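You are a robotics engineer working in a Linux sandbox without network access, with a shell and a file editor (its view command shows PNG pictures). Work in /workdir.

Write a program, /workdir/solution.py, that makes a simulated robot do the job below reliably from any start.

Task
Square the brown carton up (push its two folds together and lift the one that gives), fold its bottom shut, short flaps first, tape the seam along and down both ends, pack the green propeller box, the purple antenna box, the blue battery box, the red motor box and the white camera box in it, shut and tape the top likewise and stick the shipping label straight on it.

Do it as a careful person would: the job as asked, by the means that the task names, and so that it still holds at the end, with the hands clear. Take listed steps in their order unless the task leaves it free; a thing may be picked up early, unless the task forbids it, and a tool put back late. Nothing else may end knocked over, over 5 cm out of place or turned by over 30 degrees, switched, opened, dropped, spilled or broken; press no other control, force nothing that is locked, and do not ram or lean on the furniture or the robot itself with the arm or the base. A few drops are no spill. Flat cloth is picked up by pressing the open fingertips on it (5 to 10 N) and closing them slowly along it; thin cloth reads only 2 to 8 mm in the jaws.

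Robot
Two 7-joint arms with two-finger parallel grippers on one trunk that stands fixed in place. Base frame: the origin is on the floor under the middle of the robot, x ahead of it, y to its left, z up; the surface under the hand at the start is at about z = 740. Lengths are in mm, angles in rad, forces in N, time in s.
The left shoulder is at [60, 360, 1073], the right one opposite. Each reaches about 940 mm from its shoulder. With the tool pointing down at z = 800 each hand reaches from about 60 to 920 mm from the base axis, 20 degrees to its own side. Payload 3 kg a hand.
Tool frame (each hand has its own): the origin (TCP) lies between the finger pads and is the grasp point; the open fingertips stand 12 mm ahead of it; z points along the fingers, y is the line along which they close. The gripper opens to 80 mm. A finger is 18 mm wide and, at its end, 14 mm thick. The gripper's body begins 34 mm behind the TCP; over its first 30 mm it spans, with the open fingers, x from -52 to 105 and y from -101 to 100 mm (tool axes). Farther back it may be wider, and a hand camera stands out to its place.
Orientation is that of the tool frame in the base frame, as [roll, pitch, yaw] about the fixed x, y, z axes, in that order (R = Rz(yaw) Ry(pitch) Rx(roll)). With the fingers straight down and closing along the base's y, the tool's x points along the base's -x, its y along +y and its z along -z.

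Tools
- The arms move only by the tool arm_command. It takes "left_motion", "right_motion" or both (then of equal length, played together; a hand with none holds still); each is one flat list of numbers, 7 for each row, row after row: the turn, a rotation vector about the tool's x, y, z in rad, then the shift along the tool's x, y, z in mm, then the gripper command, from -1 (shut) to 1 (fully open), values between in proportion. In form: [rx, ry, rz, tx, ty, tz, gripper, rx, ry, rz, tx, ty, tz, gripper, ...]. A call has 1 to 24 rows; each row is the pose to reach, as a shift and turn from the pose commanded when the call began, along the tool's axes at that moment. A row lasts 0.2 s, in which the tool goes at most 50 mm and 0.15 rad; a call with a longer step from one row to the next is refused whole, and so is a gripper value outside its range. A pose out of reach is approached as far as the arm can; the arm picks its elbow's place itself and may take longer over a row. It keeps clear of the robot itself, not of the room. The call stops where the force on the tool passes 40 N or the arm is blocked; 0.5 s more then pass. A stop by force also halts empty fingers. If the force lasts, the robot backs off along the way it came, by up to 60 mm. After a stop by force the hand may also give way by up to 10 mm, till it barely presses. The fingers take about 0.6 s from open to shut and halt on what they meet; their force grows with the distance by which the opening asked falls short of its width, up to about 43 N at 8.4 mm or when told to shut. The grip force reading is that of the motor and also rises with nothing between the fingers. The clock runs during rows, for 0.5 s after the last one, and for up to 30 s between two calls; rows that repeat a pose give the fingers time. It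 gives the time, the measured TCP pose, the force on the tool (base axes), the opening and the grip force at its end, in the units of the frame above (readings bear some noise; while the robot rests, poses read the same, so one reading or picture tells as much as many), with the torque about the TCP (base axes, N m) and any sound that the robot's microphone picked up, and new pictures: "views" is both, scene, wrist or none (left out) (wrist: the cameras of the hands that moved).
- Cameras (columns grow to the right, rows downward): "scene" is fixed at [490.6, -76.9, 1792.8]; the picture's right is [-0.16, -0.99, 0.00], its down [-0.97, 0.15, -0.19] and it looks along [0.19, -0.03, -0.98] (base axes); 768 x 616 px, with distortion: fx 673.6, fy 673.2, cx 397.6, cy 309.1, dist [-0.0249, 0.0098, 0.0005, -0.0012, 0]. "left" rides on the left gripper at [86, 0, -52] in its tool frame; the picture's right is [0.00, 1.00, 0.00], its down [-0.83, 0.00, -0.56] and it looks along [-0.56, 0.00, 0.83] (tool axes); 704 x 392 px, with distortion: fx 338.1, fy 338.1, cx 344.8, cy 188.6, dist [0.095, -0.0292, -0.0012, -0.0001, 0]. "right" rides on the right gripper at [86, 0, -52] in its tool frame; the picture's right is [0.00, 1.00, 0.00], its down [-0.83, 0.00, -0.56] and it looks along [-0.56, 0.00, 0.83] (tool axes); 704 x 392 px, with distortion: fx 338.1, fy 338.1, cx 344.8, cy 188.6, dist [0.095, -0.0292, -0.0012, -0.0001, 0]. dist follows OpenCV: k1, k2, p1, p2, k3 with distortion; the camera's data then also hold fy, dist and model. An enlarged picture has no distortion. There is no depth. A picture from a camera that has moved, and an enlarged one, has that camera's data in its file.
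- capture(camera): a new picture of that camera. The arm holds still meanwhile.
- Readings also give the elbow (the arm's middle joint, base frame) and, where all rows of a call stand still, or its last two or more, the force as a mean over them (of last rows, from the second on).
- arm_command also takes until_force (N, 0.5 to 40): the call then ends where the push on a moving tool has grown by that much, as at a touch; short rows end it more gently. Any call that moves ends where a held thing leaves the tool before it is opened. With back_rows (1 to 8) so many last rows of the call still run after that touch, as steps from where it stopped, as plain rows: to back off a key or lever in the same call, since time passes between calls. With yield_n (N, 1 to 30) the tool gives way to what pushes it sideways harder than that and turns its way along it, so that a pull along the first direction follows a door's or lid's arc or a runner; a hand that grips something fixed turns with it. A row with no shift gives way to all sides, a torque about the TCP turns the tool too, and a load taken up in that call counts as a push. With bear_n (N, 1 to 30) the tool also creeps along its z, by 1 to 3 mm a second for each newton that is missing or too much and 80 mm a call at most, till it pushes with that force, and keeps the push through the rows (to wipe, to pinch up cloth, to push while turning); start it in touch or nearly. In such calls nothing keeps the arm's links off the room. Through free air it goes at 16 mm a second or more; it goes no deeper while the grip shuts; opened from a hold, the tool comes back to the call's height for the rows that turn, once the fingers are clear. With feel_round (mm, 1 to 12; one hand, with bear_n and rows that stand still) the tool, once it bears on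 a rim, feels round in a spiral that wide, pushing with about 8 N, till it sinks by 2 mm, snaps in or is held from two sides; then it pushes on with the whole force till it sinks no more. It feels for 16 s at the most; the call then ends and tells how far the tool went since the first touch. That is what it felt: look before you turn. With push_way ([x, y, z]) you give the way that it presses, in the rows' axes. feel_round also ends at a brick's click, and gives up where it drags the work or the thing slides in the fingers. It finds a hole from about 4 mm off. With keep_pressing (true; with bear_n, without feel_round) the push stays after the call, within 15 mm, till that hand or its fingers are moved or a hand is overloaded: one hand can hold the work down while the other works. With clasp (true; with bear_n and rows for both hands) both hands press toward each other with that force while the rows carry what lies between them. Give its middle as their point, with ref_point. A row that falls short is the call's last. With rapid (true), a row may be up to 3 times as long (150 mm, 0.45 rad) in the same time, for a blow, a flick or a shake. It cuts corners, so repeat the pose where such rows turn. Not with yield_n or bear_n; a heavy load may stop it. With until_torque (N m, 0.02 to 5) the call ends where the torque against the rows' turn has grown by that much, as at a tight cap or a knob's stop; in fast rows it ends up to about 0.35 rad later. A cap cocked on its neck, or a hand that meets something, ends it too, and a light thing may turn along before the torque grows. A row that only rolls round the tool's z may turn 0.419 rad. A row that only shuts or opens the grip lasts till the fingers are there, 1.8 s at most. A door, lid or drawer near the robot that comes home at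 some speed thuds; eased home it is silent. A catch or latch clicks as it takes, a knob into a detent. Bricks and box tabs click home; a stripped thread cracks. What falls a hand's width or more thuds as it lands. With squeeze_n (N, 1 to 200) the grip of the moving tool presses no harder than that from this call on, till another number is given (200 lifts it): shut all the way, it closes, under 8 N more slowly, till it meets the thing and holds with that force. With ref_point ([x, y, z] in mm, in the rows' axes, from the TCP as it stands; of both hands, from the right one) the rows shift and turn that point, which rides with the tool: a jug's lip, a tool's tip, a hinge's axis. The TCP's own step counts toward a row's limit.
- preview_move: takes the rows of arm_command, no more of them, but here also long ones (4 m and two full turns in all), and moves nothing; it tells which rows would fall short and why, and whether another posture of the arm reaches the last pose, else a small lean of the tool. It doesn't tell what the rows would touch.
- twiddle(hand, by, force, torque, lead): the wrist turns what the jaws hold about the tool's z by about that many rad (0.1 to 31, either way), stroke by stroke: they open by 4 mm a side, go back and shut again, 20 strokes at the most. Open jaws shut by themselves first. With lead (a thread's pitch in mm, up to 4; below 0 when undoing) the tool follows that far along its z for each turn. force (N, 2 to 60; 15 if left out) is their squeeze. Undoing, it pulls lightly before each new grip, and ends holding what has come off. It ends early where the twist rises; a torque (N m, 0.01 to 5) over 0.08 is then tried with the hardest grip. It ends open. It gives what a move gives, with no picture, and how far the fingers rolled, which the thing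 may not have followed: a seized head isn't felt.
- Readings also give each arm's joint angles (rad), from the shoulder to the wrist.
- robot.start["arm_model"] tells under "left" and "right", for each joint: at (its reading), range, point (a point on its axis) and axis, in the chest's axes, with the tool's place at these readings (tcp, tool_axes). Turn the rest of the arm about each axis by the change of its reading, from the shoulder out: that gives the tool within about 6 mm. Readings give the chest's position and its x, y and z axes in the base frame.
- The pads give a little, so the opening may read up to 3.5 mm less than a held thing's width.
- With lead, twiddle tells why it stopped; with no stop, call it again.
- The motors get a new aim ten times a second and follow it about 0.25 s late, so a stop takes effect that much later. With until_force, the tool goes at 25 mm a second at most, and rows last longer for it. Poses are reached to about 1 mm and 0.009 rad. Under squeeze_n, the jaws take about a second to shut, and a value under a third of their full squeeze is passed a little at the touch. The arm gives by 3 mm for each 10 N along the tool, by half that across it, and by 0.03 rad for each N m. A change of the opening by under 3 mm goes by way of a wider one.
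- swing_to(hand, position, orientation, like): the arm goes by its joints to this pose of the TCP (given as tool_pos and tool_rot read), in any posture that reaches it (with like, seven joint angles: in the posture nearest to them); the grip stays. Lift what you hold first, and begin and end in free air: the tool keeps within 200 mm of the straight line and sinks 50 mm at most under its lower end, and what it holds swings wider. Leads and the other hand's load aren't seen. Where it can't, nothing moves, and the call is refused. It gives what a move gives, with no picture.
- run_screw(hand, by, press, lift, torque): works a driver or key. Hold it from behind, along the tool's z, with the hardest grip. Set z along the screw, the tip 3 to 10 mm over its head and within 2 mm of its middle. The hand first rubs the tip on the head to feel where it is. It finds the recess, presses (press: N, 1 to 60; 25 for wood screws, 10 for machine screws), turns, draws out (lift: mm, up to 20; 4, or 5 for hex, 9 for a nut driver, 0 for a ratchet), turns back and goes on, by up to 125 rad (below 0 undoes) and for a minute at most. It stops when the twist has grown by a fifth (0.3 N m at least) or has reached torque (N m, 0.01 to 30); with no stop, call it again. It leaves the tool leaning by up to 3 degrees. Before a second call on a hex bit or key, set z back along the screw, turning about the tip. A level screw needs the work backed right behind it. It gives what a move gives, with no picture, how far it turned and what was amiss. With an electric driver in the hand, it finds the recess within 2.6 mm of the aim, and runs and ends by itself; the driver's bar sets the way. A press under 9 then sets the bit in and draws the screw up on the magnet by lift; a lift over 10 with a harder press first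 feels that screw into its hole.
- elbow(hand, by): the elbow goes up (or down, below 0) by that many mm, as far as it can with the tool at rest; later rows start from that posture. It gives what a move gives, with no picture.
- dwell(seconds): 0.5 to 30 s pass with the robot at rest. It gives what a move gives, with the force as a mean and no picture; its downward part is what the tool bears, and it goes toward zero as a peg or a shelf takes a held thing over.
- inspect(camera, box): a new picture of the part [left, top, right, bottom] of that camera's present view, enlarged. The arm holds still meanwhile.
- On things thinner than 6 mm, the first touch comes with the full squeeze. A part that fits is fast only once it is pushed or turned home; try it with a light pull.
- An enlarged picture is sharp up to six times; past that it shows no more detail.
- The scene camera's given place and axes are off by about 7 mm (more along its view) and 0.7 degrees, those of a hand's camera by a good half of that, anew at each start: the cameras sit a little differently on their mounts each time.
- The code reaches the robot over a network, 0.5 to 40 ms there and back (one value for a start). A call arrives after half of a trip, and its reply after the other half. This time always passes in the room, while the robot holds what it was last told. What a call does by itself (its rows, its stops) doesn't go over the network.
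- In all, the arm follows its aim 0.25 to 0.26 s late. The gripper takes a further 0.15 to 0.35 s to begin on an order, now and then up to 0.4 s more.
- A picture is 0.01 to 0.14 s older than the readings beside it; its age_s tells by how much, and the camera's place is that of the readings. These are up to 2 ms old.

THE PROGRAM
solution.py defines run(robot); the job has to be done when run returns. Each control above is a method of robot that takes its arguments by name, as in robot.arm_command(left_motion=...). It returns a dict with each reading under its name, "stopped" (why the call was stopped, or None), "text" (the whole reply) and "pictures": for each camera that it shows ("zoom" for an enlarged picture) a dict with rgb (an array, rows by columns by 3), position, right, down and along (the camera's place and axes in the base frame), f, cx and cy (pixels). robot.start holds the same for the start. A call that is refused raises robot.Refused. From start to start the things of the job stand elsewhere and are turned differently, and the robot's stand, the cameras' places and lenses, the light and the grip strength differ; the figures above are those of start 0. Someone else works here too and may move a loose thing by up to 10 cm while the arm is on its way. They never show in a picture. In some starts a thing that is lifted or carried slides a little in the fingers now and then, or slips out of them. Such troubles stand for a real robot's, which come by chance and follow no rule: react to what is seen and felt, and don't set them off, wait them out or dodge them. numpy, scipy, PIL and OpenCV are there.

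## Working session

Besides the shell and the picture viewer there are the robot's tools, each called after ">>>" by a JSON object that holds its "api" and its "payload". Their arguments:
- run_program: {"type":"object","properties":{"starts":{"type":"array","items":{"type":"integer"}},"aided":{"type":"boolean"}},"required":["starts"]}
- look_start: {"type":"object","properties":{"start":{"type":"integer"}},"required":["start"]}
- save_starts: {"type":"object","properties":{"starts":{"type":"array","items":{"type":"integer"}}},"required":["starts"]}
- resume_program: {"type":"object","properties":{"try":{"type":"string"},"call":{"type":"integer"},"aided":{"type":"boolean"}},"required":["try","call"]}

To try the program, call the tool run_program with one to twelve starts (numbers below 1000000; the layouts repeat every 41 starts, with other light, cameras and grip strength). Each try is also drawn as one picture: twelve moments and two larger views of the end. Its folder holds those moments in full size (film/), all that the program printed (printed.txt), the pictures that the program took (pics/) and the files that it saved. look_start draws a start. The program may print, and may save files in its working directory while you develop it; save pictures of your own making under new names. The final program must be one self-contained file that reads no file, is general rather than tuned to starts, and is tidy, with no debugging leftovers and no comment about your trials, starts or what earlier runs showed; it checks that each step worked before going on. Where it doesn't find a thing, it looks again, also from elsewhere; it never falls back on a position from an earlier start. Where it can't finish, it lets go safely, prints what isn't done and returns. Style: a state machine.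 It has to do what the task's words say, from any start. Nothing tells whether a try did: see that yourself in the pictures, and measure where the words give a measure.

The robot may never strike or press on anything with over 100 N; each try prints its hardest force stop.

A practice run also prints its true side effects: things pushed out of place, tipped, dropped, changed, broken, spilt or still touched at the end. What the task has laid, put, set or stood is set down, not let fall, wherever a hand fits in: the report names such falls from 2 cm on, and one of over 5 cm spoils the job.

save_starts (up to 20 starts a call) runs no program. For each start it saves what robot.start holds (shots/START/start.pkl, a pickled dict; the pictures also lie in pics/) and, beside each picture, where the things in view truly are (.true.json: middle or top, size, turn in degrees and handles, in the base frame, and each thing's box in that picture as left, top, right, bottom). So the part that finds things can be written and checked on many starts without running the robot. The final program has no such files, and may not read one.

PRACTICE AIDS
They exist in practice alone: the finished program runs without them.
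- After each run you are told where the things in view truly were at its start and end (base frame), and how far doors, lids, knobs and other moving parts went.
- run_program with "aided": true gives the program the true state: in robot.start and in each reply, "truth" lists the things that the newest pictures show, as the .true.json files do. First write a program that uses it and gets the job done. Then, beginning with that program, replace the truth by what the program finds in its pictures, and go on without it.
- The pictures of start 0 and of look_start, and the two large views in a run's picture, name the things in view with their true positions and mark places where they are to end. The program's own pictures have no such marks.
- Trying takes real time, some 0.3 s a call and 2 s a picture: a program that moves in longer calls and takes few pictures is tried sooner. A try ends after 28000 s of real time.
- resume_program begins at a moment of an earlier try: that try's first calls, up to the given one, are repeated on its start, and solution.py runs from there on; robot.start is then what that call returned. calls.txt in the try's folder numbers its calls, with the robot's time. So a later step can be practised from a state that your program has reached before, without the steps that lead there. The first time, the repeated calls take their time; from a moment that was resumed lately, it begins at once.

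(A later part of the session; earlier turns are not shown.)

```bash
cd /workdir; cat src/30_vision.py
```

```text
# ---------------------------------------------------------------- vision

EDGE_BINS = 12                  # directions of edges that are told apart
UNSEEN = 0.15                   # what a point out of sight counts for
Fit = namedtuple('Fit', 'place extra edges colour seen')


def ramp(value, zero, one):
    return np.clip((value - zero) / (one - zero), 0, 1)


# Colours, from the logarithms of red/green, blue/green and brightness, each relative to the table's.
COLOURS = {
    'red': lambda a, b, v: ramp(a, .35, .6) * ramp(b, -.8, -.5),
    'green': lambda a, b, v: ramp(a, -.25, -.45) * ramp(b, .3, .1),
    'blue': lambda a, b, v: ramp(a, -.35, -.55) * ramp(b, .45, .65),
    'purple': lambda a, b, v: ramp(a, -.3, -.15) * ramp(b, .45, .65),
    'orange': lambda a, b, v: ramp(b, -.45, -.75),
    'white': lambda a, b, v: ramp(b, .08, .2) * ramp(b, .7, .55) * ramp(a, -.5, -.35) * ramp(v, -.8, -.4),
    'brown': lambda a, b, v: ramp(np.abs(a), .25, .15) * ramp(b, .22, .12) * ramp(b, -.7, -.5),
    'wood': lambda a, b, v: COLOURS['brown'](a, b, v) * ramp(v, -1.1, -.7),
    'dark': lambda a, b, v: ramp(v, -.4, -.7) * ramp(b, -.2, .1),
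}


class View:
    """An undistorted picture with its camera, and maps of its edges and colours."""

    def __init__(self, picture):
        self.eye = np.array(picture['position'], float)
        self.axes = np.column_stack([picture['right'], picture['down'], picture['along']])
        self.focal = np.array([picture['f'], picture.get('fy', picture['f'])])
        self.centre = np.array([picture['cx'], picture['cy']])
        self.height, self.width = picture['rgb'].shape[:2]
        lens = np.array([[self.focal[0], 0, self.centre[0]], [0, self.focal[1], self.centre[1]], [0, 0, 1]])
        u, v = cv2.initUndistortRectifyMap(lens, np.array(picture.get('dist', np.zeros(5)), float), None, lens,
                                           (self.width, self.height), cv2.CV_32FC1)
        self.rgb = cv2.remap(picture['rgb'], u, v, cv2.INTER_CUBIC, borderMode=cv2.BORDER_REPLICATE)
        self.valid = (u > 2) & (u < self.width - 3) & (v > 2) & (v < self.height - 3)
        self.valid[[0, -1]] = self.valid[:, [0, -1]] = False
        self.wood = np.zeros(3)
        self.tool = None
        self.maps = {}

    def remount(self, turn, shift):
        """Turn and shift the camera in the frame of its tool."""
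        origin, axes, _ = self.tool
        self.eye = origin + axes @ (turn @ axes.T @ (self.eye - origin) + shift)
        self.axes = axes @ turn @ axes.T @ self.axes

    def project(self, points):
        seen = (points - self.eye) @ self.axes
        return self.centre + self.focal * seen[..., :2] / np.maximum(seen[..., 2:], 1.0)

    def on_plane(self, pixels, z):
        pixels = np.asarray(pixels, float)
        rays = np.concatenate([(pixels - self.centre) / self.focal, np.ones_like(pixels[..., :1])], -1) @ self.axes.T
        return self.eye + rays * (z - self.eye[2]) / np.minimum(rays[..., 2:], -1e-3)

    def cover(self, blocks):
        """Leave out the parts of the picture that these blocks fill."""
        mask = np.zeros((self.height, self.width), np.uint8)
        for block in blocks:
            corners = block.corners()
            ahead = (corners - self.eye) @ self.axes[:, 2] > 10
            if ahead.sum() > 3:
                cv2.fillConvexPoly(mask, cv2.convexHull(self.project(corners[ahead]).astype(np.int32)), 1)
        self.valid &= mask == 0

    def tones(self):
        if 'tones' not in self.maps:
            red, green, blue = np.moveaxis(np.log(cv2.GaussianBlur(self.rgb.astype(np.float32), (0, 0), .8) + 4), -1, 0)
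            self.maps['tones'] = np.stack([red - green, blue - green, green])
        return self.maps['tones']

    def colour(self, name):
        if name not in self.maps:
            share = COLOURS[name](*(self.tones() - self.wood[:, None, None].astype(np.float32)))
            self.maps[name] = np.where(self.valid, share, .3).astype(np.float32)
        return self.maps[name]

    def edges(self, spread=0):
        """Per direction, how surely a sharp edge runs through each pixel, or within the spread of it."""
        if ('edges', spread) in self.maps:
            return self.maps['edges', spread]
        if spread:
            near = np.ones((2 * spread + 1,) * 2, np.uint8)
            maps = [cv2.GaussianBlur(cv2.dilate(m, near), (0, 0), spread / 2) - cv2.blur(m, (41, 41))
                    for m in self.edges()]
        else:
            picture = np.log(self.rgb.astype(np.float32) + 12)
            fine, broad = (self.gradient_forms(picture, sigma) for sigma in (.9, 3.))
            maps = []
            for angle in np.arange(EDGE_BINS) * np.pi / EDGE_BINS:
                weights = np.float32([np.cos(angle) ** 2, np.sin(2 * angle), np.sin(angle) ** 2])
                across = np.maximum(fine @ weights, 0)
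                along = np.maximum(fine[..., 0] + fine[..., 2] - across, 0)
                sharp = np.sqrt(across) - .7 * np.sqrt(along) - np.sqrt(np.maximum(broad @ weights, 0))
                sharp = np.maximum(sharp - .003, 0)
                maps.append(sharp / (sharp + .025))
        self.maps['edges', spread] = np.where(self.valid, np.array(maps), np.float32(UNSEEN))
        return self.maps['edges', spread]

    @staticmethod
    def gradient_forms(picture, sigma):
        smooth = cv2.GaussianBlur(picture, (0, 0), sigma)
        du, dv = (cv2.Sobel(smooth, cv2.CV_32F, *order, scale=1 / 8) for order in ((1, 0), (0, 1)))
        return np.stack([cv2.transform(p, np.full((1, 3), 1 / 3)) for p in (du * du, du * dv, dv * dv)], -1)

    def index(self, pixels):
        u = np.clip(pixels[..., 0] + .5, 0, self.width - 1).astype(np.int32)
        return np.clip(pixels[..., 1] + .5, 0, self.height - 1).astype(np.int32), u

    def sweep(self, points, shifts):
        """The pixels' flat indices of points (columns) under each of many shifts (rows)."""
        a, b = np.float32((points - self.eye) @ self.axes).T, np.float32(shifts @ self.axes).T[..., None]
        nearness = 1 / np.maximum(a[2] + b[2], 1)
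        u, v = (np.clip((a[k] + b[k]) * nearness * float(self.focal[k]) + float(self.centre[k] + .5), 0, size - 1)
                for k, size in enumerate((self.width, self.height)))
        return v.astype(np.int32) * self.width + u.astype(np.int32)

    def tones_at(self, points):
        rows, columns = self.index(self.project(points))
        return self.tones()[:, rows, columns]

    def colour_at(self, name, points):
        return self.colour(name)[self.index(self.project(points))]

    def crossings(self, points, tangents):
        """For points of edges: their pixels, the normals in the picture and the normals' bins."""
        pixels = self.project(points)
        way = self.project(points + tangents) - pixels
        normals = unit(np.stack([-way[:, 1], way[:, 0] + 1e-9], -1))
        bins = np.round(np.arctan2(normals[:, 1], normals[:, 0]) * EDGE_BINS / np.pi).astype(int) % EDGE_BINS
        return pixels, normals, bins

    def edges_at(self, pixels, bins):
        """Edge evidence at pixels (points by offsets), interpolated."""
        u = np.clip(pixels[..., 0], 0, self.width - 1)
        v = np.clip(pixels[..., 1], 0, self.height - 1) + bins[:, None] * self.height
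        return cv2.remap(self.edges().reshape(-1, self.width), u.astype(np.float32), v.astype(np.float32),
                         cv2.INTER_LINEAR)

    def blobs(self, name, z, least):
        """Where the larger patches of a colour lie, if at this height."""
        mask = cv2.morphologyEx((self.colour(name) > .5).astype(np.uint8), cv2.MORPH_CLOSE, np.ones((5, 5), np.uint8))
        _, _, stats, centres = cv2.connectedComponentsWithStats(mask)
        found = []
        for area, centre in zip(stats[1:, cv2.CC_STAT_AREA], centres[1:]):
            point = self.on_plane(centre, z)
            size = area * (np.linalg.norm(point - self.eye) / self.focal[0]) ** 2
            if size > least:
                found.append((point, size))
        return found


def in_sight(view, points, blocks):
    pulled = points + unit(view.eye - points) * .8
    free = np.ones(len(points), bool)
    for block in blocks:
        free &= ~block.grown(-.05).blocks_sight(view.eye, pulled)
    return free


def placed(blocks, place):
    return [b.carried(place(), place.axes) for b in blocks]


def visible_edges(view, shape, place, screens=(), thin=1):
    """The samples of a shape's edges that nothing hides from this view."""
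    which, share = sample_lines(shape.lines, shape.spacing * thin)
    points = place.all(points_on(shape.lines, which, share))
    free = in_sight(view, points, placed(shape.blocks, place) + list(screens))
    return which[free], share[free]


def colour_probes(view, shape, place, screens=()):
    """Local points that should show a colour (+1), and points just outside the outline that should not (-1)."""
    probes = [(name, points, 1) for name, points in shape.spots]
    eye = place.local(view.eye)
    for block in shape.blocks:
        if block.colour:
            rim = shape.spacing
            inner, outer = block.grown(-rim).edges(), block.grown(rim).edges()
            inner, outer = (points_on(e, *sample_lines(e, 3 * rim)) for e in (inner, outer))
            probes += [(block.colour, inner, 1),
                       (block.colour, outer[~block.grown(rim / 2).blocks_sight(eye, outer, np.inf)], -1)]
    probes = [(n, p[in_sight(view, place.all(p), screens)], s) for n, p, s in probes]
    return [p for p in probes if len(p[1])]


def colour_score(view, probes, place, shifts):
    """How well the colours agree, from -1 to 1, for each shift of the place."""
    total, count = np.zeros(len(shifts)), 0
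    for name, points, sign in probes:
        total += sign * view.colour(name).take(view.sweep(place.all(points), shifts)).mean(1)
        count += sign > 0
    return total / max(count, 1)


def search(shape, views, about, radius, turns, screens=(), keep=3):
    """The most likely places within a radius of a place, with headings turned by the given angles."""
    step = max(shape.spacing * .8, radius / 25)
    steps = np.arange(-(radius // step), radius // step + 1) * step
    shifts = np.array([(x, y, 0) for x in steps for y in steps])
    scores = np.zeros((len(turns), len(shifts)))
    for view in views:
        spread = int(np.clip(.6 * step * view.focal[0] / np.linalg.norm(view.eye - about(z=TABLE + 40)), 2, 12))
        for row, turn in zip(scores, turns):
            place = about.moved(turn=turn)
            which, share = visible_edges(view, shape, place, screens, thin=2.5)
            if len(which):
                points = place.all(points_on(shape.lines, which, share))
                bins = view.crossings(points, unit(np.diff(shape.lines[which], axis=1)[:, 0]) @ place.axes.T)[2]
                row += view.edges(spread).take(view.sweep(points, shifts) + bins * view.valid.size).mean(1)
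            row += .5 * colour_score(view, colour_probes(view, shape, place, screens), place, shifts)
    found = []
    for rank in np.argsort(scores, axis=None)[:-300:-1]:
        turn, shift = np.unravel_index(rank, scores.shape)
        place = Place(*(about.xy + shifts[shift, :2]), about.yaw + turns[turn])
        if all(place.gap(p) > 2.5 * step or abs(wrap(place.yaw - p.yaw)) > 15 for p in found):
            found.append(place)
        if len(found) == keep:
            break
    return found


def align(lines_of, values, spans, views, samples_of):
    """Refine parameters till the lines that they give lie on the pictures' edges.

    The first three parameters are searched together and the others one by one, in narrowing ranges.
    """
    values, spans = np.array(values, float), np.array(spans, float)
    grid = np.array(list(itertools.product(np.linspace(-1, 1, 9), repeat=3)))
    line = np.linspace(-1, 1, 25)
    for scale in (1, .45, .18, .06):
        lines = lines_of(values)
        nudged = [lines_of(values + .01 * d) for d in np.diag(spans)]
        profiles, slopes = [], []
        for view in views:
            which, share = samples_of(view, values)
            points = points_on(lines, which, share)
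            pixels, normals, bins = view.crossings(points, unit(lines[which, 1] - lines[which, 0]))
            inside = view.valid[view.index(pixels)]
            if inside.sum() < 5:
                continue
            slope = np.column_stack([((view.project(points_on(n, which, share)) - pixels) * normals).sum(1)
                                     for n in nudged])[inside] * 100 * scale
            reach = np.abs(slope[:, :3]).sum(1).mean() * 2 + 2
            offsets = np.linspace(-reach, reach, 81)
            profile = view.edges_at(pixels[inside, None] + normals[inside, None] * offsets[:, None], bins[inside])
            blur = max(.4, np.abs(slope[:, :3]).max(1).mean() / 7) * 40 / reach
            profiles.append(cv2.GaussianBlur(profile, (2 * int(3 * blur + 1) + 1, 1), blur))
            slopes.append(slope * 40 / reach)
        if not profiles:
            break
        profile, slope = np.concatenate(profiles), np.concatenate(slopes)
        rows = np.arange(len(profile))

        def best(trials):
            columns = np.clip(trials @ slope.T + 40.5, 0, 80).astype(np.int32)
            return trials[np.argmax(profile[rows, columns].mean(1) - 1e-4 * (trials ** 2).sum(1))]

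        step = best(np.pad(grid, ((0, 0), (0, len(values) - 3))))
        for k in range(3, len(values)):
            step = best(step + np.outer(line, np.eye(len(values))[k]))
        values += step * spans * scale
    return values


def judge(shape, place, views, screens=()):
    """How well edges and colours agree with the shape at this place, and how much of it the best view shows."""
    edges, colours, seen = [], [], []
    for view in views:
        which, share = visible_edges(view, shape, place, screens)
        points = place.all(points_on(shape.lines, which, share))
        pixels, normals, bins = view.crossings(points, unit(np.diff(shape.lines[which], axis=1)[:, 0]) @ place.axes.T)
        inside = view.valid[view.index(pixels)]
        if inside.sum() > 5:
            across = pixels[inside, None] + normals[inside, None] * np.linspace(-1, 1, 3)[:, None]
            edges.append(view.edges_at(across, bins[inside]).max(1).mean())
            colours.append(colour_score(view, colour_probes(view, shape, place, screens), place, np.zeros((1, 3)))[0])
            seen.append(inside.mean())
    if not seen:
        return 0.0, 0.0, 0.0
    weights = np.square(seen)
    return np.average(edges, weights=weights), np.average(colours, weights=weights), max(seen)


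def refine(make, views, place, extra=(), extra_spans=(), screens=(), span=None):
    """Fit a shape's place, and the further parameters of its maker, from a near guess."""
    shape = make(*extra)
    size = np.abs(shape.lines[..., :2]).max()
    span = span or shape.spacing

    def lines_of(values):
        return Place(*values[:3]).all(make(*values[3:]).lines)

    def samples_of(view, values):
        return visible_edges(view, make(*values[3:]), Place(*values[:3]), screens)

    values = align(lines_of, [*place, *extra], [span, span, np.degrees(span / size), *extra_spans], views, samples_of)
    place, extra = Place(*values[:3]), tuple(values[3:])
    return Fit(place, extra, *judge(make(*extra), place, views, screens))


def merit(fit):
    return (fit.edges + fit.colour) * min(1.0, .3 + fit.seen)


def calibrate(view, origin, axes, opening):
    """How the hand's camera truly sits, from its view of the pads: a shift in the tool's axes and a roll.

    Also gives how well the pads' outline was matched.
    """
    pads = pads_shape(opening)
    which, share = sample_lines(pads, 1.0)
    local = points_on(pads, which, share)
    points = origin + local @ axes.T
    pixels, normals, bins = view.crossings(points, unit(np.diff(pads[which], axis=1)[:, 0]) @ axes.T)
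    middles = view.project(origin + np.outer(np.sign(local[:, 1]), Y * (opening / 2 + 3)) @ axes.T)
    outward = 2.5 * normals * np.sign(((pixels - middles) * normals).sum(1, keepdims=True))
    shifts = np.array(list(itertools.product(np.arange(-14, 14.1), repeat=3)))
    trials = view.project(points - (shifts @ axes.T)[:, None])
    bright = np.where(view.valid, view.tones()[2], np.nan)
    contrast = np.clip(bright[view.index(trials + outward)] - bright[view.index(trials - outward)], -.8, .8)
    guess = shifts[np.argmax(np.nan_to_num(contrast, nan=.2).mean(1))]

    def lines_of(values):
        return view.eye + (origin + (pads - values[:3]) @ axes.T - view.eye) @ rot(view.axes[:, 2], values[3])

    values = align(lines_of, [*guess, 0], [1.5, 1.5, 1.5, 1], [view], lambda *_: (which, share))
    pixels = view.project(points_on(lines_of(values), which, share))
    return values[:3], values[3], view.edges_at(pixels[:, None], bins).mean()


def best_fit(make, views, guesses, **options):
    fits = [refine(make, views, guess, **options) for guess in guesses]
    return max(fits, key=merit, default=None)


def find_near(shape, views, place, screens=()):
    return refine(lambda: shape, views, search(shape, views, place, 16, np.arange(-6, 7, 3), screens, keep=1)[0],
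                  screens=screens)


def patches(views, colour, z, least, most):
    """Places on the table where patches of a colour and of about the right size are seen."""
    found = []
    for view in views:
        for point, size in view.blobs(colour, z, least):
            on_table = 200 < point[0] < 1150 and -850 < point[1] < 750
            if size < most and on_table and all(np.linalg.norm(point - p) > 20 for p in found):
                found.append(point)
    return found


def showing(views, point):
    return [v for v in views if v.valid[v.index(v.project(point))]]


def find_box(views, colour, size, screens=()):
    length, width, height = size
    shape, fits = box_shape(colour, size), []
    turns = np.arange(0, 90 if length == width else 180, 7.5)
    for point in patches(views, colour, TABLE + height / 2, .2 * length * width, 4 * length * width):
        near = showing(views, point)
        guesses = search(shape, near, Place(*point[:2], 0), 20, turns, screens, keep=2)
        fits.append(best_fit(lambda: shape, near, guesses, screens=screens))
    return max(fits, key=merit, default=None)


def find_gun(views, screens=()):
    shape, fits = gun_shape(), []
    for hub in patches(views, 'red', TABLE + 54, 2500, 9000):
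        near = showing(views, hub)
        poses = [Place(*hub[:2], yaw).moved(-36, -8) for yaw in range(-180, 180, 5)]
        pose = max(poses, key=lambda p: sum(colour_score(v, colour_probes(v, shape, p), p, np.zeros((1, 3)))[0]
                                            for v in near))
        guesses = search(shape, near, pose, 15, np.arange(-6, 7, 3), screens, keep=1)
        fits.append(best_fit(lambda: shape, near, guesses, screens=screens))
    return max(fits, key=merit, default=None)


def find_feeder(views):
    shape, fits = feeder_shape(), []
    for point in patches(views, 'white', LABEL_HEIGHT, 1500, 12000):
        near = showing(views, point)
        if any(v.colour_at('dark', circle(*point, 55)).mean() > .35 for v in near):
            fits.append(best_fit(lambda: shape, near, search(shape, near, Place(*point[:2], 0), 25,
                                                             np.arange(-180, 180, 8), keep=2)))
    return max(fits, key=merit, default=None)


def find_large(shape, views, about, radius, turns):
    """Find a large thing in a wide area: roughly first, then finely."""
    return max((find_near(shape, views, rough) for rough in search(shape, views, about, radius, turns, keep=4)),
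               key=merit)


def find_table_edge(views):
    """The x of the table's near edge, where the floor's colour gives way to the wood's."""
    xs = np.arange(100, 560, 4)
    points = np.array([[(x, y, TABLE) for y in range(-600, 400, 20)] for x in xs], float)
    wood = np.mean([view.colour_at('wood', points).mean(1) for view in views], axis=0)
    return float(xs[np.argmax(np.correlate(wood, np.repeat([-1, 1], 10), 'valid')) + 10])


def support(views, lines, blocks, spacing):
    """How many samples of these lines lie on edges, less a toll for each one in sight."""
    which, share = sample_lines(lines, spacing)
    points, tangents = points_on(lines, which, share), unit(np.diff(lines[which], axis=1)[:, 0])
    total = 0.0
    for view in views:
        pixels, normals, bins = view.crossings(points, tangents)
        free = in_sight(view, points, blocks) & view.valid[view.index(pixels)]
        if free.any():
            across = pixels[free, None] + normals[free, None] * np.linspace(-1.5, 1.5, 4)[:, None]
            total += (view.edges_at(across, bins[free]).max(1) - .25).sum()
    return total


def find_flaps(views, attitude, place, flaps, skew):
    """The angles of the upper flaps, each tried over its whole range; a hidden one keeps its guess."""
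    flaps = list(flaps)
    for k in (2, 3, 0, 1):
        def score(angle):
            blocks = placed(carton_shape(attitude, flaps[:k] + [angle] + flaps[k + 1:], skew).blocks, place)
            return support(views, blocks[k].edges(), blocks, 8) - 2 * min(1, abs(angle - flaps[k]) / 30)
        flaps[k] = max(np.arange(-100, 101, 3), key=score)
    return flaps


def find_carton(views, attitude, about, flaps, skew, radius):
    """Fit the opened carton. Gives the fit, the angles of the flaps and the skew. Shut flaps are taken to stay so."""
    def make(skew, *angles):
        return carton_shape(attitude, angles or flaps, skew)

    shape, loose = make(skew), () if flaps == SHUT else flaps
    guesses = search(shape, views, about, radius, np.arange(-30, 31, 5)) if radius else [about]
    guesses = [search(shape, views, guess, 17, np.arange(-6, 7, 3), keep=1)[0] for guess in guesses]
    fit = best_fit(make, views, guesses, extra=(skew, *loose), extra_spans=(8, *[10] * len(loose)))
    if loose and attitude != 'lying':
        loose = find_flaps(views, attitude, fit.place, fit.extra[1:], fit.extra[0])
        fit = refine(make, views, fit.place, (fit.extra[0], *loose), (3, 4, 4, 4, 4), span=5)
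    return fit, fit.extra[1:] or flaps, fit.extra[0]


def area_inside(view, colour, place):
    """How many square mm of a colour lie in the upright carton."""
    floor = np.array([(x, y, TABLE + 45) for x in range(-96, 97, 4) for y in range(-68, 69, 4)], float)
    return 16 * np.sum(view.colour_at(colour, place.all(floor)) > .5)


def tape_cover(view, place, points):
    """The share of these points on the carton's middle plane whose colour differs from the card's on both sides."""
    middle, *sides = (view.tones_at(place.all(points + y * Y))[:2] for y in (0, -42, 42))
    return np.mean(np.min([np.linalg.norm(middle - side, axis=0) for side in sides], axis=0) > .1)


class Eyes:
    """Takes pictures and keeps what is known of the cameras: their true mounting and the table's colour in each."""

    def __init__(self, robot, arms):
        self.robot, self.arms = robot, arms
        self.mounts = {hand: (np.eye(3), np.zeros(3)) for hand in HANDS}
        self.wood = {}
        self.given = {}             # each camera's stated place and axes, in its tool's frame
        for hand in HANDS:
            view, tool = View(robot.start['pictures'][hand]), arms.pose(hand)
            self.given[hand] = (view.eye - tool.point) @ tool.axes, tool.axes.T @ view.axes

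    def capture(self, hand):
        view = View(self.robot.capture(camera=hand)['pictures'][hand])
        eye, axes = self.given[hand]
        tool = view.axes @ np.linalg.inv(axes)
        view.tool = view.eye - tool @ eye, tool, self.arms.opening(hand)
        return view

    def look(self, hand):
        view = self.capture(hand)
        origin, axes, opening = view.tool
        view.wood = self.wood.get(hand, view.wood)
        view.remount(*self.mounts[hand])
        view.cover([block.carried(origin, axes) for block in finger_blocks(opening)])
        return view

    def mount(self, hand):
        """Correct a hand camera's place by its view of the open fingers. Tells whether they were seen well."""
        view = self.capture(hand)
        origin, axes, _ = view.tool
        shift, roll, evidence = calibrate(view, *view.tool)
        if evidence > .35:
            eye, turn = (view.eye - origin) @ axes, rot(view.axes[:, 2] @ axes, roll)
            self.mounts[hand] = turn, shift + eye - turn @ eye
        return evidence > .35

    def trim(self, hand, views, shape, place):
        """Correct the camera's remaining tilt, in these views too: the last two must agree on a flat thing's place."""
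        fits = [refine(lambda: shape, [view], place) for view in views[-2:]]
        if min(fit.edges for fit in fits) < .4 or min(fit.seen for fit in fits) < .45:
            return
        point = place(z=TABLE + 10)
        drifts = []
        for view in views[-2:]:
            moves = np.cross(view.axes.T[:2], point - view.tool[0])
            ray = point - view.eye
            drifts.append((moves - np.outer(moves[:, 2], ray / ray[2]))[:, :2].T)
        tilt = np.linalg.solve(drifts[0] - drifts[1], fits[1].place.xy - fits[0].place.xy)
        if np.linalg.norm(tilt) < .03:
            turn = Rotation.from_rotvec(views[0].axes[:, :2] @ tilt @ views[0].tool[1]).as_matrix()
            self.mounts[hand] = tuple(turn @ part for part in self.mounts[hand])
            for view in views:
                view.remount(turn, np.zeros(3))

    def learn_wood(self, camera, views):
        points = np.array([(x, y, TABLE) for x in range(420, 800, 10) for y in range(-650, 300, 10)], float)
        tones = [view.tones_at(points)[:, view.valid[view.index(view.project(points))]] for view in views]
        self.wood[camera] = np.median(np.hstack(tones), axis=1)
        for view in views:
            view.wood = self.wood[camera]
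```

```bash
cd /workdir; cat dev/mock.py; cat dev/mockset.py; cat dev/ed.py; cat dev/s.sh; cat dev/wrap.py
```

```text
"""dry run with ideal arms and stubbed vision, to catch python errors"""
import sys; sys.path.insert(0,'/workdir/dev')
from lib import *
import traceback
S=int(sys.argv[1]) if len(sys.argv)>1 else 21
start=pickle.load(open('/workdir/shots/3/start.pkl','rb'))
class R:
    class Refused(Exception): pass
    def __init__(s): s.start=start; s.r=dict(start); s.n=0; s.rows=0
    def arm_command(s,**k):
        r=dict(s.r); r['stopped']=None; r['text']=''; s.n+=1
        for h in HANDS:
            if h+'_motion' in k:
                m=np.array(k[h+'_motion']).reshape(-1,7); assert len(m)<=24; s.rows+=len(m)*(h=='left' or 'left_motion' not in k)
                A=Rotation.from_euler('xyz',r[h+'_tool_rot']).as_matrix()
                mm=np.vstack([np.zeros(7),m]); assert np.linalg.norm(np.diff(mm[:,3:6],axis=0),axis=1).max()<=50
                q=Rotation.from_rotvec(mm[:,:3]); assert (q[:-1].inv()*q[1:]).magnitude().max()<=.15
                ps=[Pose(np.array(r[h+'_tool_pos'])+A@x[3:6],A@Rotation.from_rotvec(x[:3]).as_matrix()) for x in m]
                worst=min(reach_left(h,p) for p in ps); st=max(easy_posture(h,p)[1] for p in ps[::3])
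                if worst<3 or st>.9:
                    f=sys._getframe(1); nm=[]
                    while f: nm.append('%s:%d'%(f.f_code.co_name,f.f_lineno)); f=f.f_back
                    print('\n  REACH',h,'%.0f strain %.2f'%(worst,st),'>'.join(x for x in nm[::-1] if not x.startswith(('<','move:','go:'))))
                r[h+'_tool_pos']=list(np.array(r[h+'_tool_pos'])+A@m[-1,3:6]); A=A@Rotation.from_rotvec(m[-1,:3]).as_matrix()
                r[h+'_tool_rot']=list(Rotation.from_matrix(A).as_euler('xyz')); r[h+'_opening']=(m[-1,6]+1)*40
                r[h+'_joint angles']=easy_posture(h,Pose(np.array(r[h+'_tool_pos']),A))[0]
        r['left_contact_force']=[0,6,6]
        f=sys._getframe(1); names=[]
        while f: names.append(f.f_code.co_name); f=f.f_back
        r['right_contact_force']=[0,0,0]
        if 'roll' in names:
            f=sys._getframe(1)
            while f.f_code.co_name!='roll': f=f.f_back
            r['right_contact_force']=list(-f.f_locals['way']*f.f_locals['force'])
        for h in HANDS: r[h+'_elbow']=list(SHOULDERS[h]+300*Z)
        if 'touch' in names: r['stopped']='as was asked'
        if 'grip' in names and 'pick_up' in names:
            f=sys._getframe(1)
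            while f.f_code.co_name!='pick_up': f=f.f_back
            r[f.f_locals['hand']+'_opening']=f.f_locals['width']
        s.r=r; return r
    def swing_to(s,**k): print('swing'); raise SystemExit
    def capture(s,camera):
        p=dict(start['pictures'][camera]); A=Rotation.from_euler('xyz',s.r[camera+'_tool_rot']).as_matrix()
        p['position']=np.array(s.r[camera+'_tool_pos'])+A@CAMERA; p['right'],p['down'],p['along']=(A@CT).T
        return {'pictures':{camera:p}}
exec(open('/workdir/dev/mockset.py').read())
import lib
L=pickle.load(open('/workdir/dev/lay.pkl','rb'))[S]
rb=R(); j=Job(rb)
if len(sys.argv)>2: j.survey()
T=j.table; T.edge=L['edge']
for k in (*T.shapes,*BOXES): T.places[k]=Place(*L[k])
j.carton=Carton('flat',Place(*L['flat'])); T.choose_spot(); j.squaring_place=T.choose_squaring_place()
real=Job.fit_carton; seen=set()
def fc(self,views,c,r):
    if c.attitude not in seen: seen.add(c.attitude); real(self,views,c,r)
    return c,.9 if c is self.carton else .5
Job.fit_carton=fc; Job.recognise=lambda s,n,v: True
packed=[]
def ai(v,n,p): return 1e4*(n in packed)
lib.area_inside=ai; lib.tape_cover=lambda *a:1; lib.find_large=lambda sh,v,p,*a: Fit(p,(),1,1,1); lib.find_near=lambda sh,v,p,*a: Fit(p,(),1,1,1)
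lib.View.colour_at=lambda *a: np.zeros(3)
st='clear'
for i in range(70):
    n,r=rb.n,rb.rows
    if st=='pack' and i and last=='pack' and rb.r['left_opening']<60: packed.append(T.loose_boxes()[0])
    last=st
    try: st=getattr(j,st)()
    except Trouble as e: print('TROUBLE',e); traceback.print_exc(); break
    print(last,rb.n-n,'calls %.0fs'%((rb.rows-r)*.2+(rb.n-n)*.5),end='; ')
    if not st: break
j.let_go(); print(j.todo, rb.n, rb.rows*.2+rb.n*.5)
def sub(p,a,b,cnt=1):
    import glob; p=glob.glob('/workdir/src/'+p+'*')[0] if not p.startswith('dev') else '/workdir/'+p
    s=open(p).read(); assert s.count(a)==cnt or (cnt==0 and a in s),(p,a,s.count(a)); open(p,'w').write(s.replace(a,b))
def between(p,a,b,new):
    import glob; p=glob.glob('/workdir/src/'+p+'*')[0] if not p.startswith('dev') else '/workdir/'+p
    s=open(p).read(); assert s.count(a)==1,(a,s.count(a)); i=s.index(a); j=s.index(b,i+1) if b else len(s); open(p,'w').write(s[:i]+new+s[j:])
#!/bin/bash
# s.sh run [from call] [to call]: summary
for r in $1; do echo "== $r"; awk -v a=${2:-0} -v b=${3:-99999} '{ if ($1 ~ /^[0-9]+$/) n=$1; if (n>=a && n<=b) print }' runs/$r/log.txt | grep -v '^    \|^  File\|^Traceback\|^   tape_cover\|^   area_in\|^<run' | awk '$1 !~ /^[0-9]+$/ || $3=="swing_to" || (/STOP/ && !/as was asked/) || /leant|thud/' | sed -E 's/, /,/g; s/ q\[[^]]*\]//g; s/\.0([],])/\1/g; s/^STATE ([a-z_]+) call ([0-9]+) t [0-9]+/@\1 \2/; s/^ +//; s/ (bbf|bw|fbf|lbf|lw|rbf|rw|btf|ftf|ltf|rtf)=[-0-9.]+//g; s/ cpu [0-9.]+//; s/^([0-9]+) t[0-9]+ swing_to .*\| ([LR]).*/@sw\2\1/; s/ \(the readings.*//; s/; the commanded.*//; s/^FIT ([a-z]+) (\[[^]]*\]) .*ev 0(\.[0-9]+).*/@\1\2\3/' | cut -c1-200 | awk '/^@/ {printf "%s ",$0; next} {print}'; echo; done


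# ======== development logging (not part of the final program)
import re as _re, json as _json, time as _time, hashlib as _hl, traceback as _tb, sys as _sys
from numpy import array, float32, float64
_LOG = open('log.txt', 'w')
def _log(*a): print(*a, file=_LOG, flush=True)
def _r(v, n=1): return np.round(np.array(v, float), n).tolist()
class _Robot:
    def __init__(s, robot):
        s._r, s.start, s.Refused, s.n, s.t, s.truth = robot, robot.start, robot.Refused, FIRST_CALL, 0, {}
    def __getattr__(s, name):
        def call(**kw):
            r = getattr(s._r, name)(**kw); s.n += 1; s.t = r.get('time', s.t)
            f = _sys._getframe(1); st = []
            while f and f.f_code.co_name != 'run':
                st.append('%s:%d' % (f.f_code.co_name, f.f_lineno)); f = f.f_back
            st = [x for x in st[::-1] if not x.startswith(('move:', 'go:', '_', '<', 'wrapped'))]
            t = '%d t%.0f %s %s' % (s.n, s.t, name if name != 'arm_command' else '', '>'.join(st))
            if name == 'capture':
                tr = r.get('truth') or []
                s.truth.update({x['name'].replace('brown carton', 'c'): x for x in tr})
                open('truth.jsonl', 'a').write(_json.dumps([s.n, kw['camera'], tr, s.job_state()]) + '\n')
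                t += ' ' + kw['camera']
            else:
                for h in HANDS:
                    if h + '_motion' in kw or kw.get('hand') == h:
                        t += ' | %s %s F%s o%.1f q%s' % (h[0].upper(), _r(r[h + '_tool_pos']), _r(r[h + '_contact_force']), r[h + '_opening'], _r(r[h + '_joint angles'], 2))
                    elif np.linalg.norm(r[h + '_contact_force']) > 3.5: t += ' | (%s F%s)' % (h[0], _r(r[h + '_contact_force'], 0))
                odd = [l for l in r['text'].split('\n') if l.strip() and not _re.match(r'(time|left_|right_|chest|truth|stopped|\w+ joints allow|stops so far)', l)]
                if odd: t += ' TEXT ' + ' // '.join(odd).replace('out of reach, approached as far as the arm can', 'OOR')[:330]
                if r.get('stopped'): t += ' STOP ' + r['stopped'][:110]
                if r.get('sound'): t += ' SOUND ' + str(r['sound'])
            _log(t)
            return r
        return call
    def job_state(s):
        j = s.job
        return {'mounts': {h: [m.tolist() for m in v] for h, v in j.eyes.mounts.items()}, 'wood': {h: v.tolist() for h, v in j.eyes.wood.items()},
                'carton': j.carton and [j.carton.attitude, list(j.carton.place), list(j.carton.flaps), j.carton.skew], 'open': {h: j.arms.opening(h) for h in HANDS}}
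def _true_carton(T):
    try:
        v = T['c']; out = 'true y%.0f t%s ' % (v['yaw'], v.get('tilt'))
        w = [np.array(T[k]['centre']) for k in ('c left wall', 'c right wall') if k in T]
        if len(w) == 2: out += 'mid%s ' % _r((w[0] + w[1])[:2] / 2)
        return out + ' '.join('%s=%g' % (''.join(x[0] for x in n.split()[1:]), v['now']) for n, v in sorted(T.items()) if 'now' in v and abs(v['now']) > 3)
    except KeyError: return ''
def _wrap(cls, name, after):
    old = getattr(cls, name)
    def wrapped(self, *a, **k):
        t0 = _time.process_time(); r = old(self, *a, **k); after(self, a, r, _time.process_time() - t0); return r
    setattr(cls, name, wrapped)
def _fc(j, a, r, t):
    _log('     fit', r[0].attitude, _r(r[0].place), _r(r[0].flaps, 0), 'skew %.1f ev %.2f rad %d cpu %.1f' % (r[0].skew, r[1], a[2], t)); j._ev = max(getattr(j, '_ev', 0), r[1])
_wrap(Job, 'fit_carton', _fc)
def _lc(j, a, r, t):
    c = j.carton; _log('   FIT', c.attitude[:3], _r(c.place), *([] if c.attitude == 'flat' else [[int(x) for x in c.flaps], 'sk%.0f' % c.skew]), 'ev %.2f cpu %.0f' % (j._ev, t), _true_carton(j.robot.truth)); j._ev = 0
_wrap(Job, 'locate_carton', _lc)
def _rec(j, a, r, t):
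    n = a[0]; tr = [v for k, v in j.robot.truth.items() if k.startswith({'gun': 'red tape', 'feeder': 'shipping', 'red': 'red motor'}.get(n, n))]
    p = j.table.places.get(n); e = [999]
    if r and tr: e = [*(p.xy - tr[0]['centre'][:2]), wrap(p.yaw - tr[0]['yaw'], 90)]
    _log('     rec' if max(np.abs(e)) < 4 else '   REC', n, r, _r(p or []), 'err', _r(e), 'cpu %.1f' % t, 'true', tr and (tr[0]['centre'], tr[0]['yaw'] + 90 * (n != 'gun'), tr[0].get('tilt')))
_wrap(Job, 'recognise', _rec)
_wrap(Table, 'rearrangement', lambda j, a, r, t: _log('   MOVE', r.name, r.hand, r.lifted, _r(r.pose.point), _r(r.place), 'cpu %.1f' % t))
_wrap(Table, 'choose_squaring_place', lambda j, a, r, t: _log('   PLAN edge', j.edge, 'spot', _r(j.spot), 'sq', _r(r), {k: _r(j.places[k], 0) for k in ('board', 'shirts')}))
_wrap(Eyes, 'trim', lambda j, a, r, t: _log('     MOUNT', a[0], _r(np.degrees(Rotation.from_matrix(j.mounts[a[0]][0]).as_rotvec()), 2), _r(j.mounts[a[0]][1])))
_wrap(Eyes, 'mount', lambda j, a, r, t: _log('     MOUNT0' if r else '   MOUNT0', a[0], r, _r(np.degrees(Rotation.from_matrix(j.mounts[a[0]][0]).as_rotvec()), 2), _r(j.mounts[a[0]][1])))
def _wrapf(name, fmt):
    old = globals()[name]
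    def wrapped(*a, **k):
        r = old(*a, **k); s = fmt(a, r)
        if s: _log('    ' if name == 'sure' else '  ', name, s)
        return r
    globals()[name] = wrapped
_wrapf('sure', lambda a, r: a[0] and '%s e%.2f c%.2f s%.2f' % (_r(a[0].place), a[0].edges, a[0].colour, a[0].seen))
_wrapf('tape_cover', lambda a, r: '%.2f' % r)
_wrapf('area_inside', lambda a, r: r and '%s %d' % (a[1], r))
def _snapshot(j):
    with np.printoptions(threshold=10 ** 9, precision=6, linewidth=10 ** 9):
        return repr({'job': {k: getattr(j, k) for k in ('carton', 'squaring_place', 'route', 'loads', 'clasping', 'todo', 'look_alike')}, 'eyes': {'mounts': j.eyes.mounts, 'wood': j.eyes.wood},
                     'table': {k: getattr(j.table, k) for k in ('edge', 'sizes', 'places', 'spot')}, 'arms': {'aim': j.arms.aim}})
class _Stop(BaseException): pass
def _state(name):
    old = getattr(Job, name)
    def wrapped(j):
        if name == STOP_AT[0]:
            STOP_AT[1] -= 1
        open('states.jsonl', 'a').write(_json.dumps([j.robot.n, name, _snapshot(j)]) + '\n')
        if name == STOP_AT[0] and STOP_AT[1] <= 0: raise _Stop
        _log('STATE', name, 'call', j.robot.n, 't %.0f' % j.robot.t)
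        try: return old(j)
        except Exception as e:
            _log('TROUBLE', name, repr(e)); _TR.append(1)
            if len(_TR) > MAX_TROUBLE: print('dev stop:', name, e, 'call', j.robot.n); _log(_tb.format_exc()); raise _Stop
            raise
    setattr(Job, name, wrapped)
_TR = []
for _n in [n for n in vars(Job)][list(vars(Job)).index('survey'):]:
    if callable(vars(Job)[_n]) and not _n.startswith('_'): _state(_n)
def run(robot):
    global SAVED, FIRST_CALL
    if SAVED:
        SAVED = min(SAVED, key=lambda x: sum(np.linalg.norm(eval(x[2])['arms']['aim'][h].point - robot.start[h + '_tool_pos']) for h in HANDS)); FIRST_CALL = SAVED[0]
        for h in HANDS: robot.start.setdefault('pictures', {})[h] = robot.capture(camera=h)['pictures'][h]
        FIRST_CALL += 2
    r = _Robot(robot); j = r.job = Job(r)
    if SAVED:
        d = eval(SAVED[2])
        for k, o in (('job', j), ('eyes', j.eyes), ('table', j.table), ('arms', j.arms)): vars(o).update(d[k])
    try: j.run(*SAVED[1:2])
    except _Stop: pass
    except Exception: _log(_tb.format_exc()); print(_tb.format_exc()[-600:])
    print('end t %.0f calls %d' % (r.t, r.n))
```

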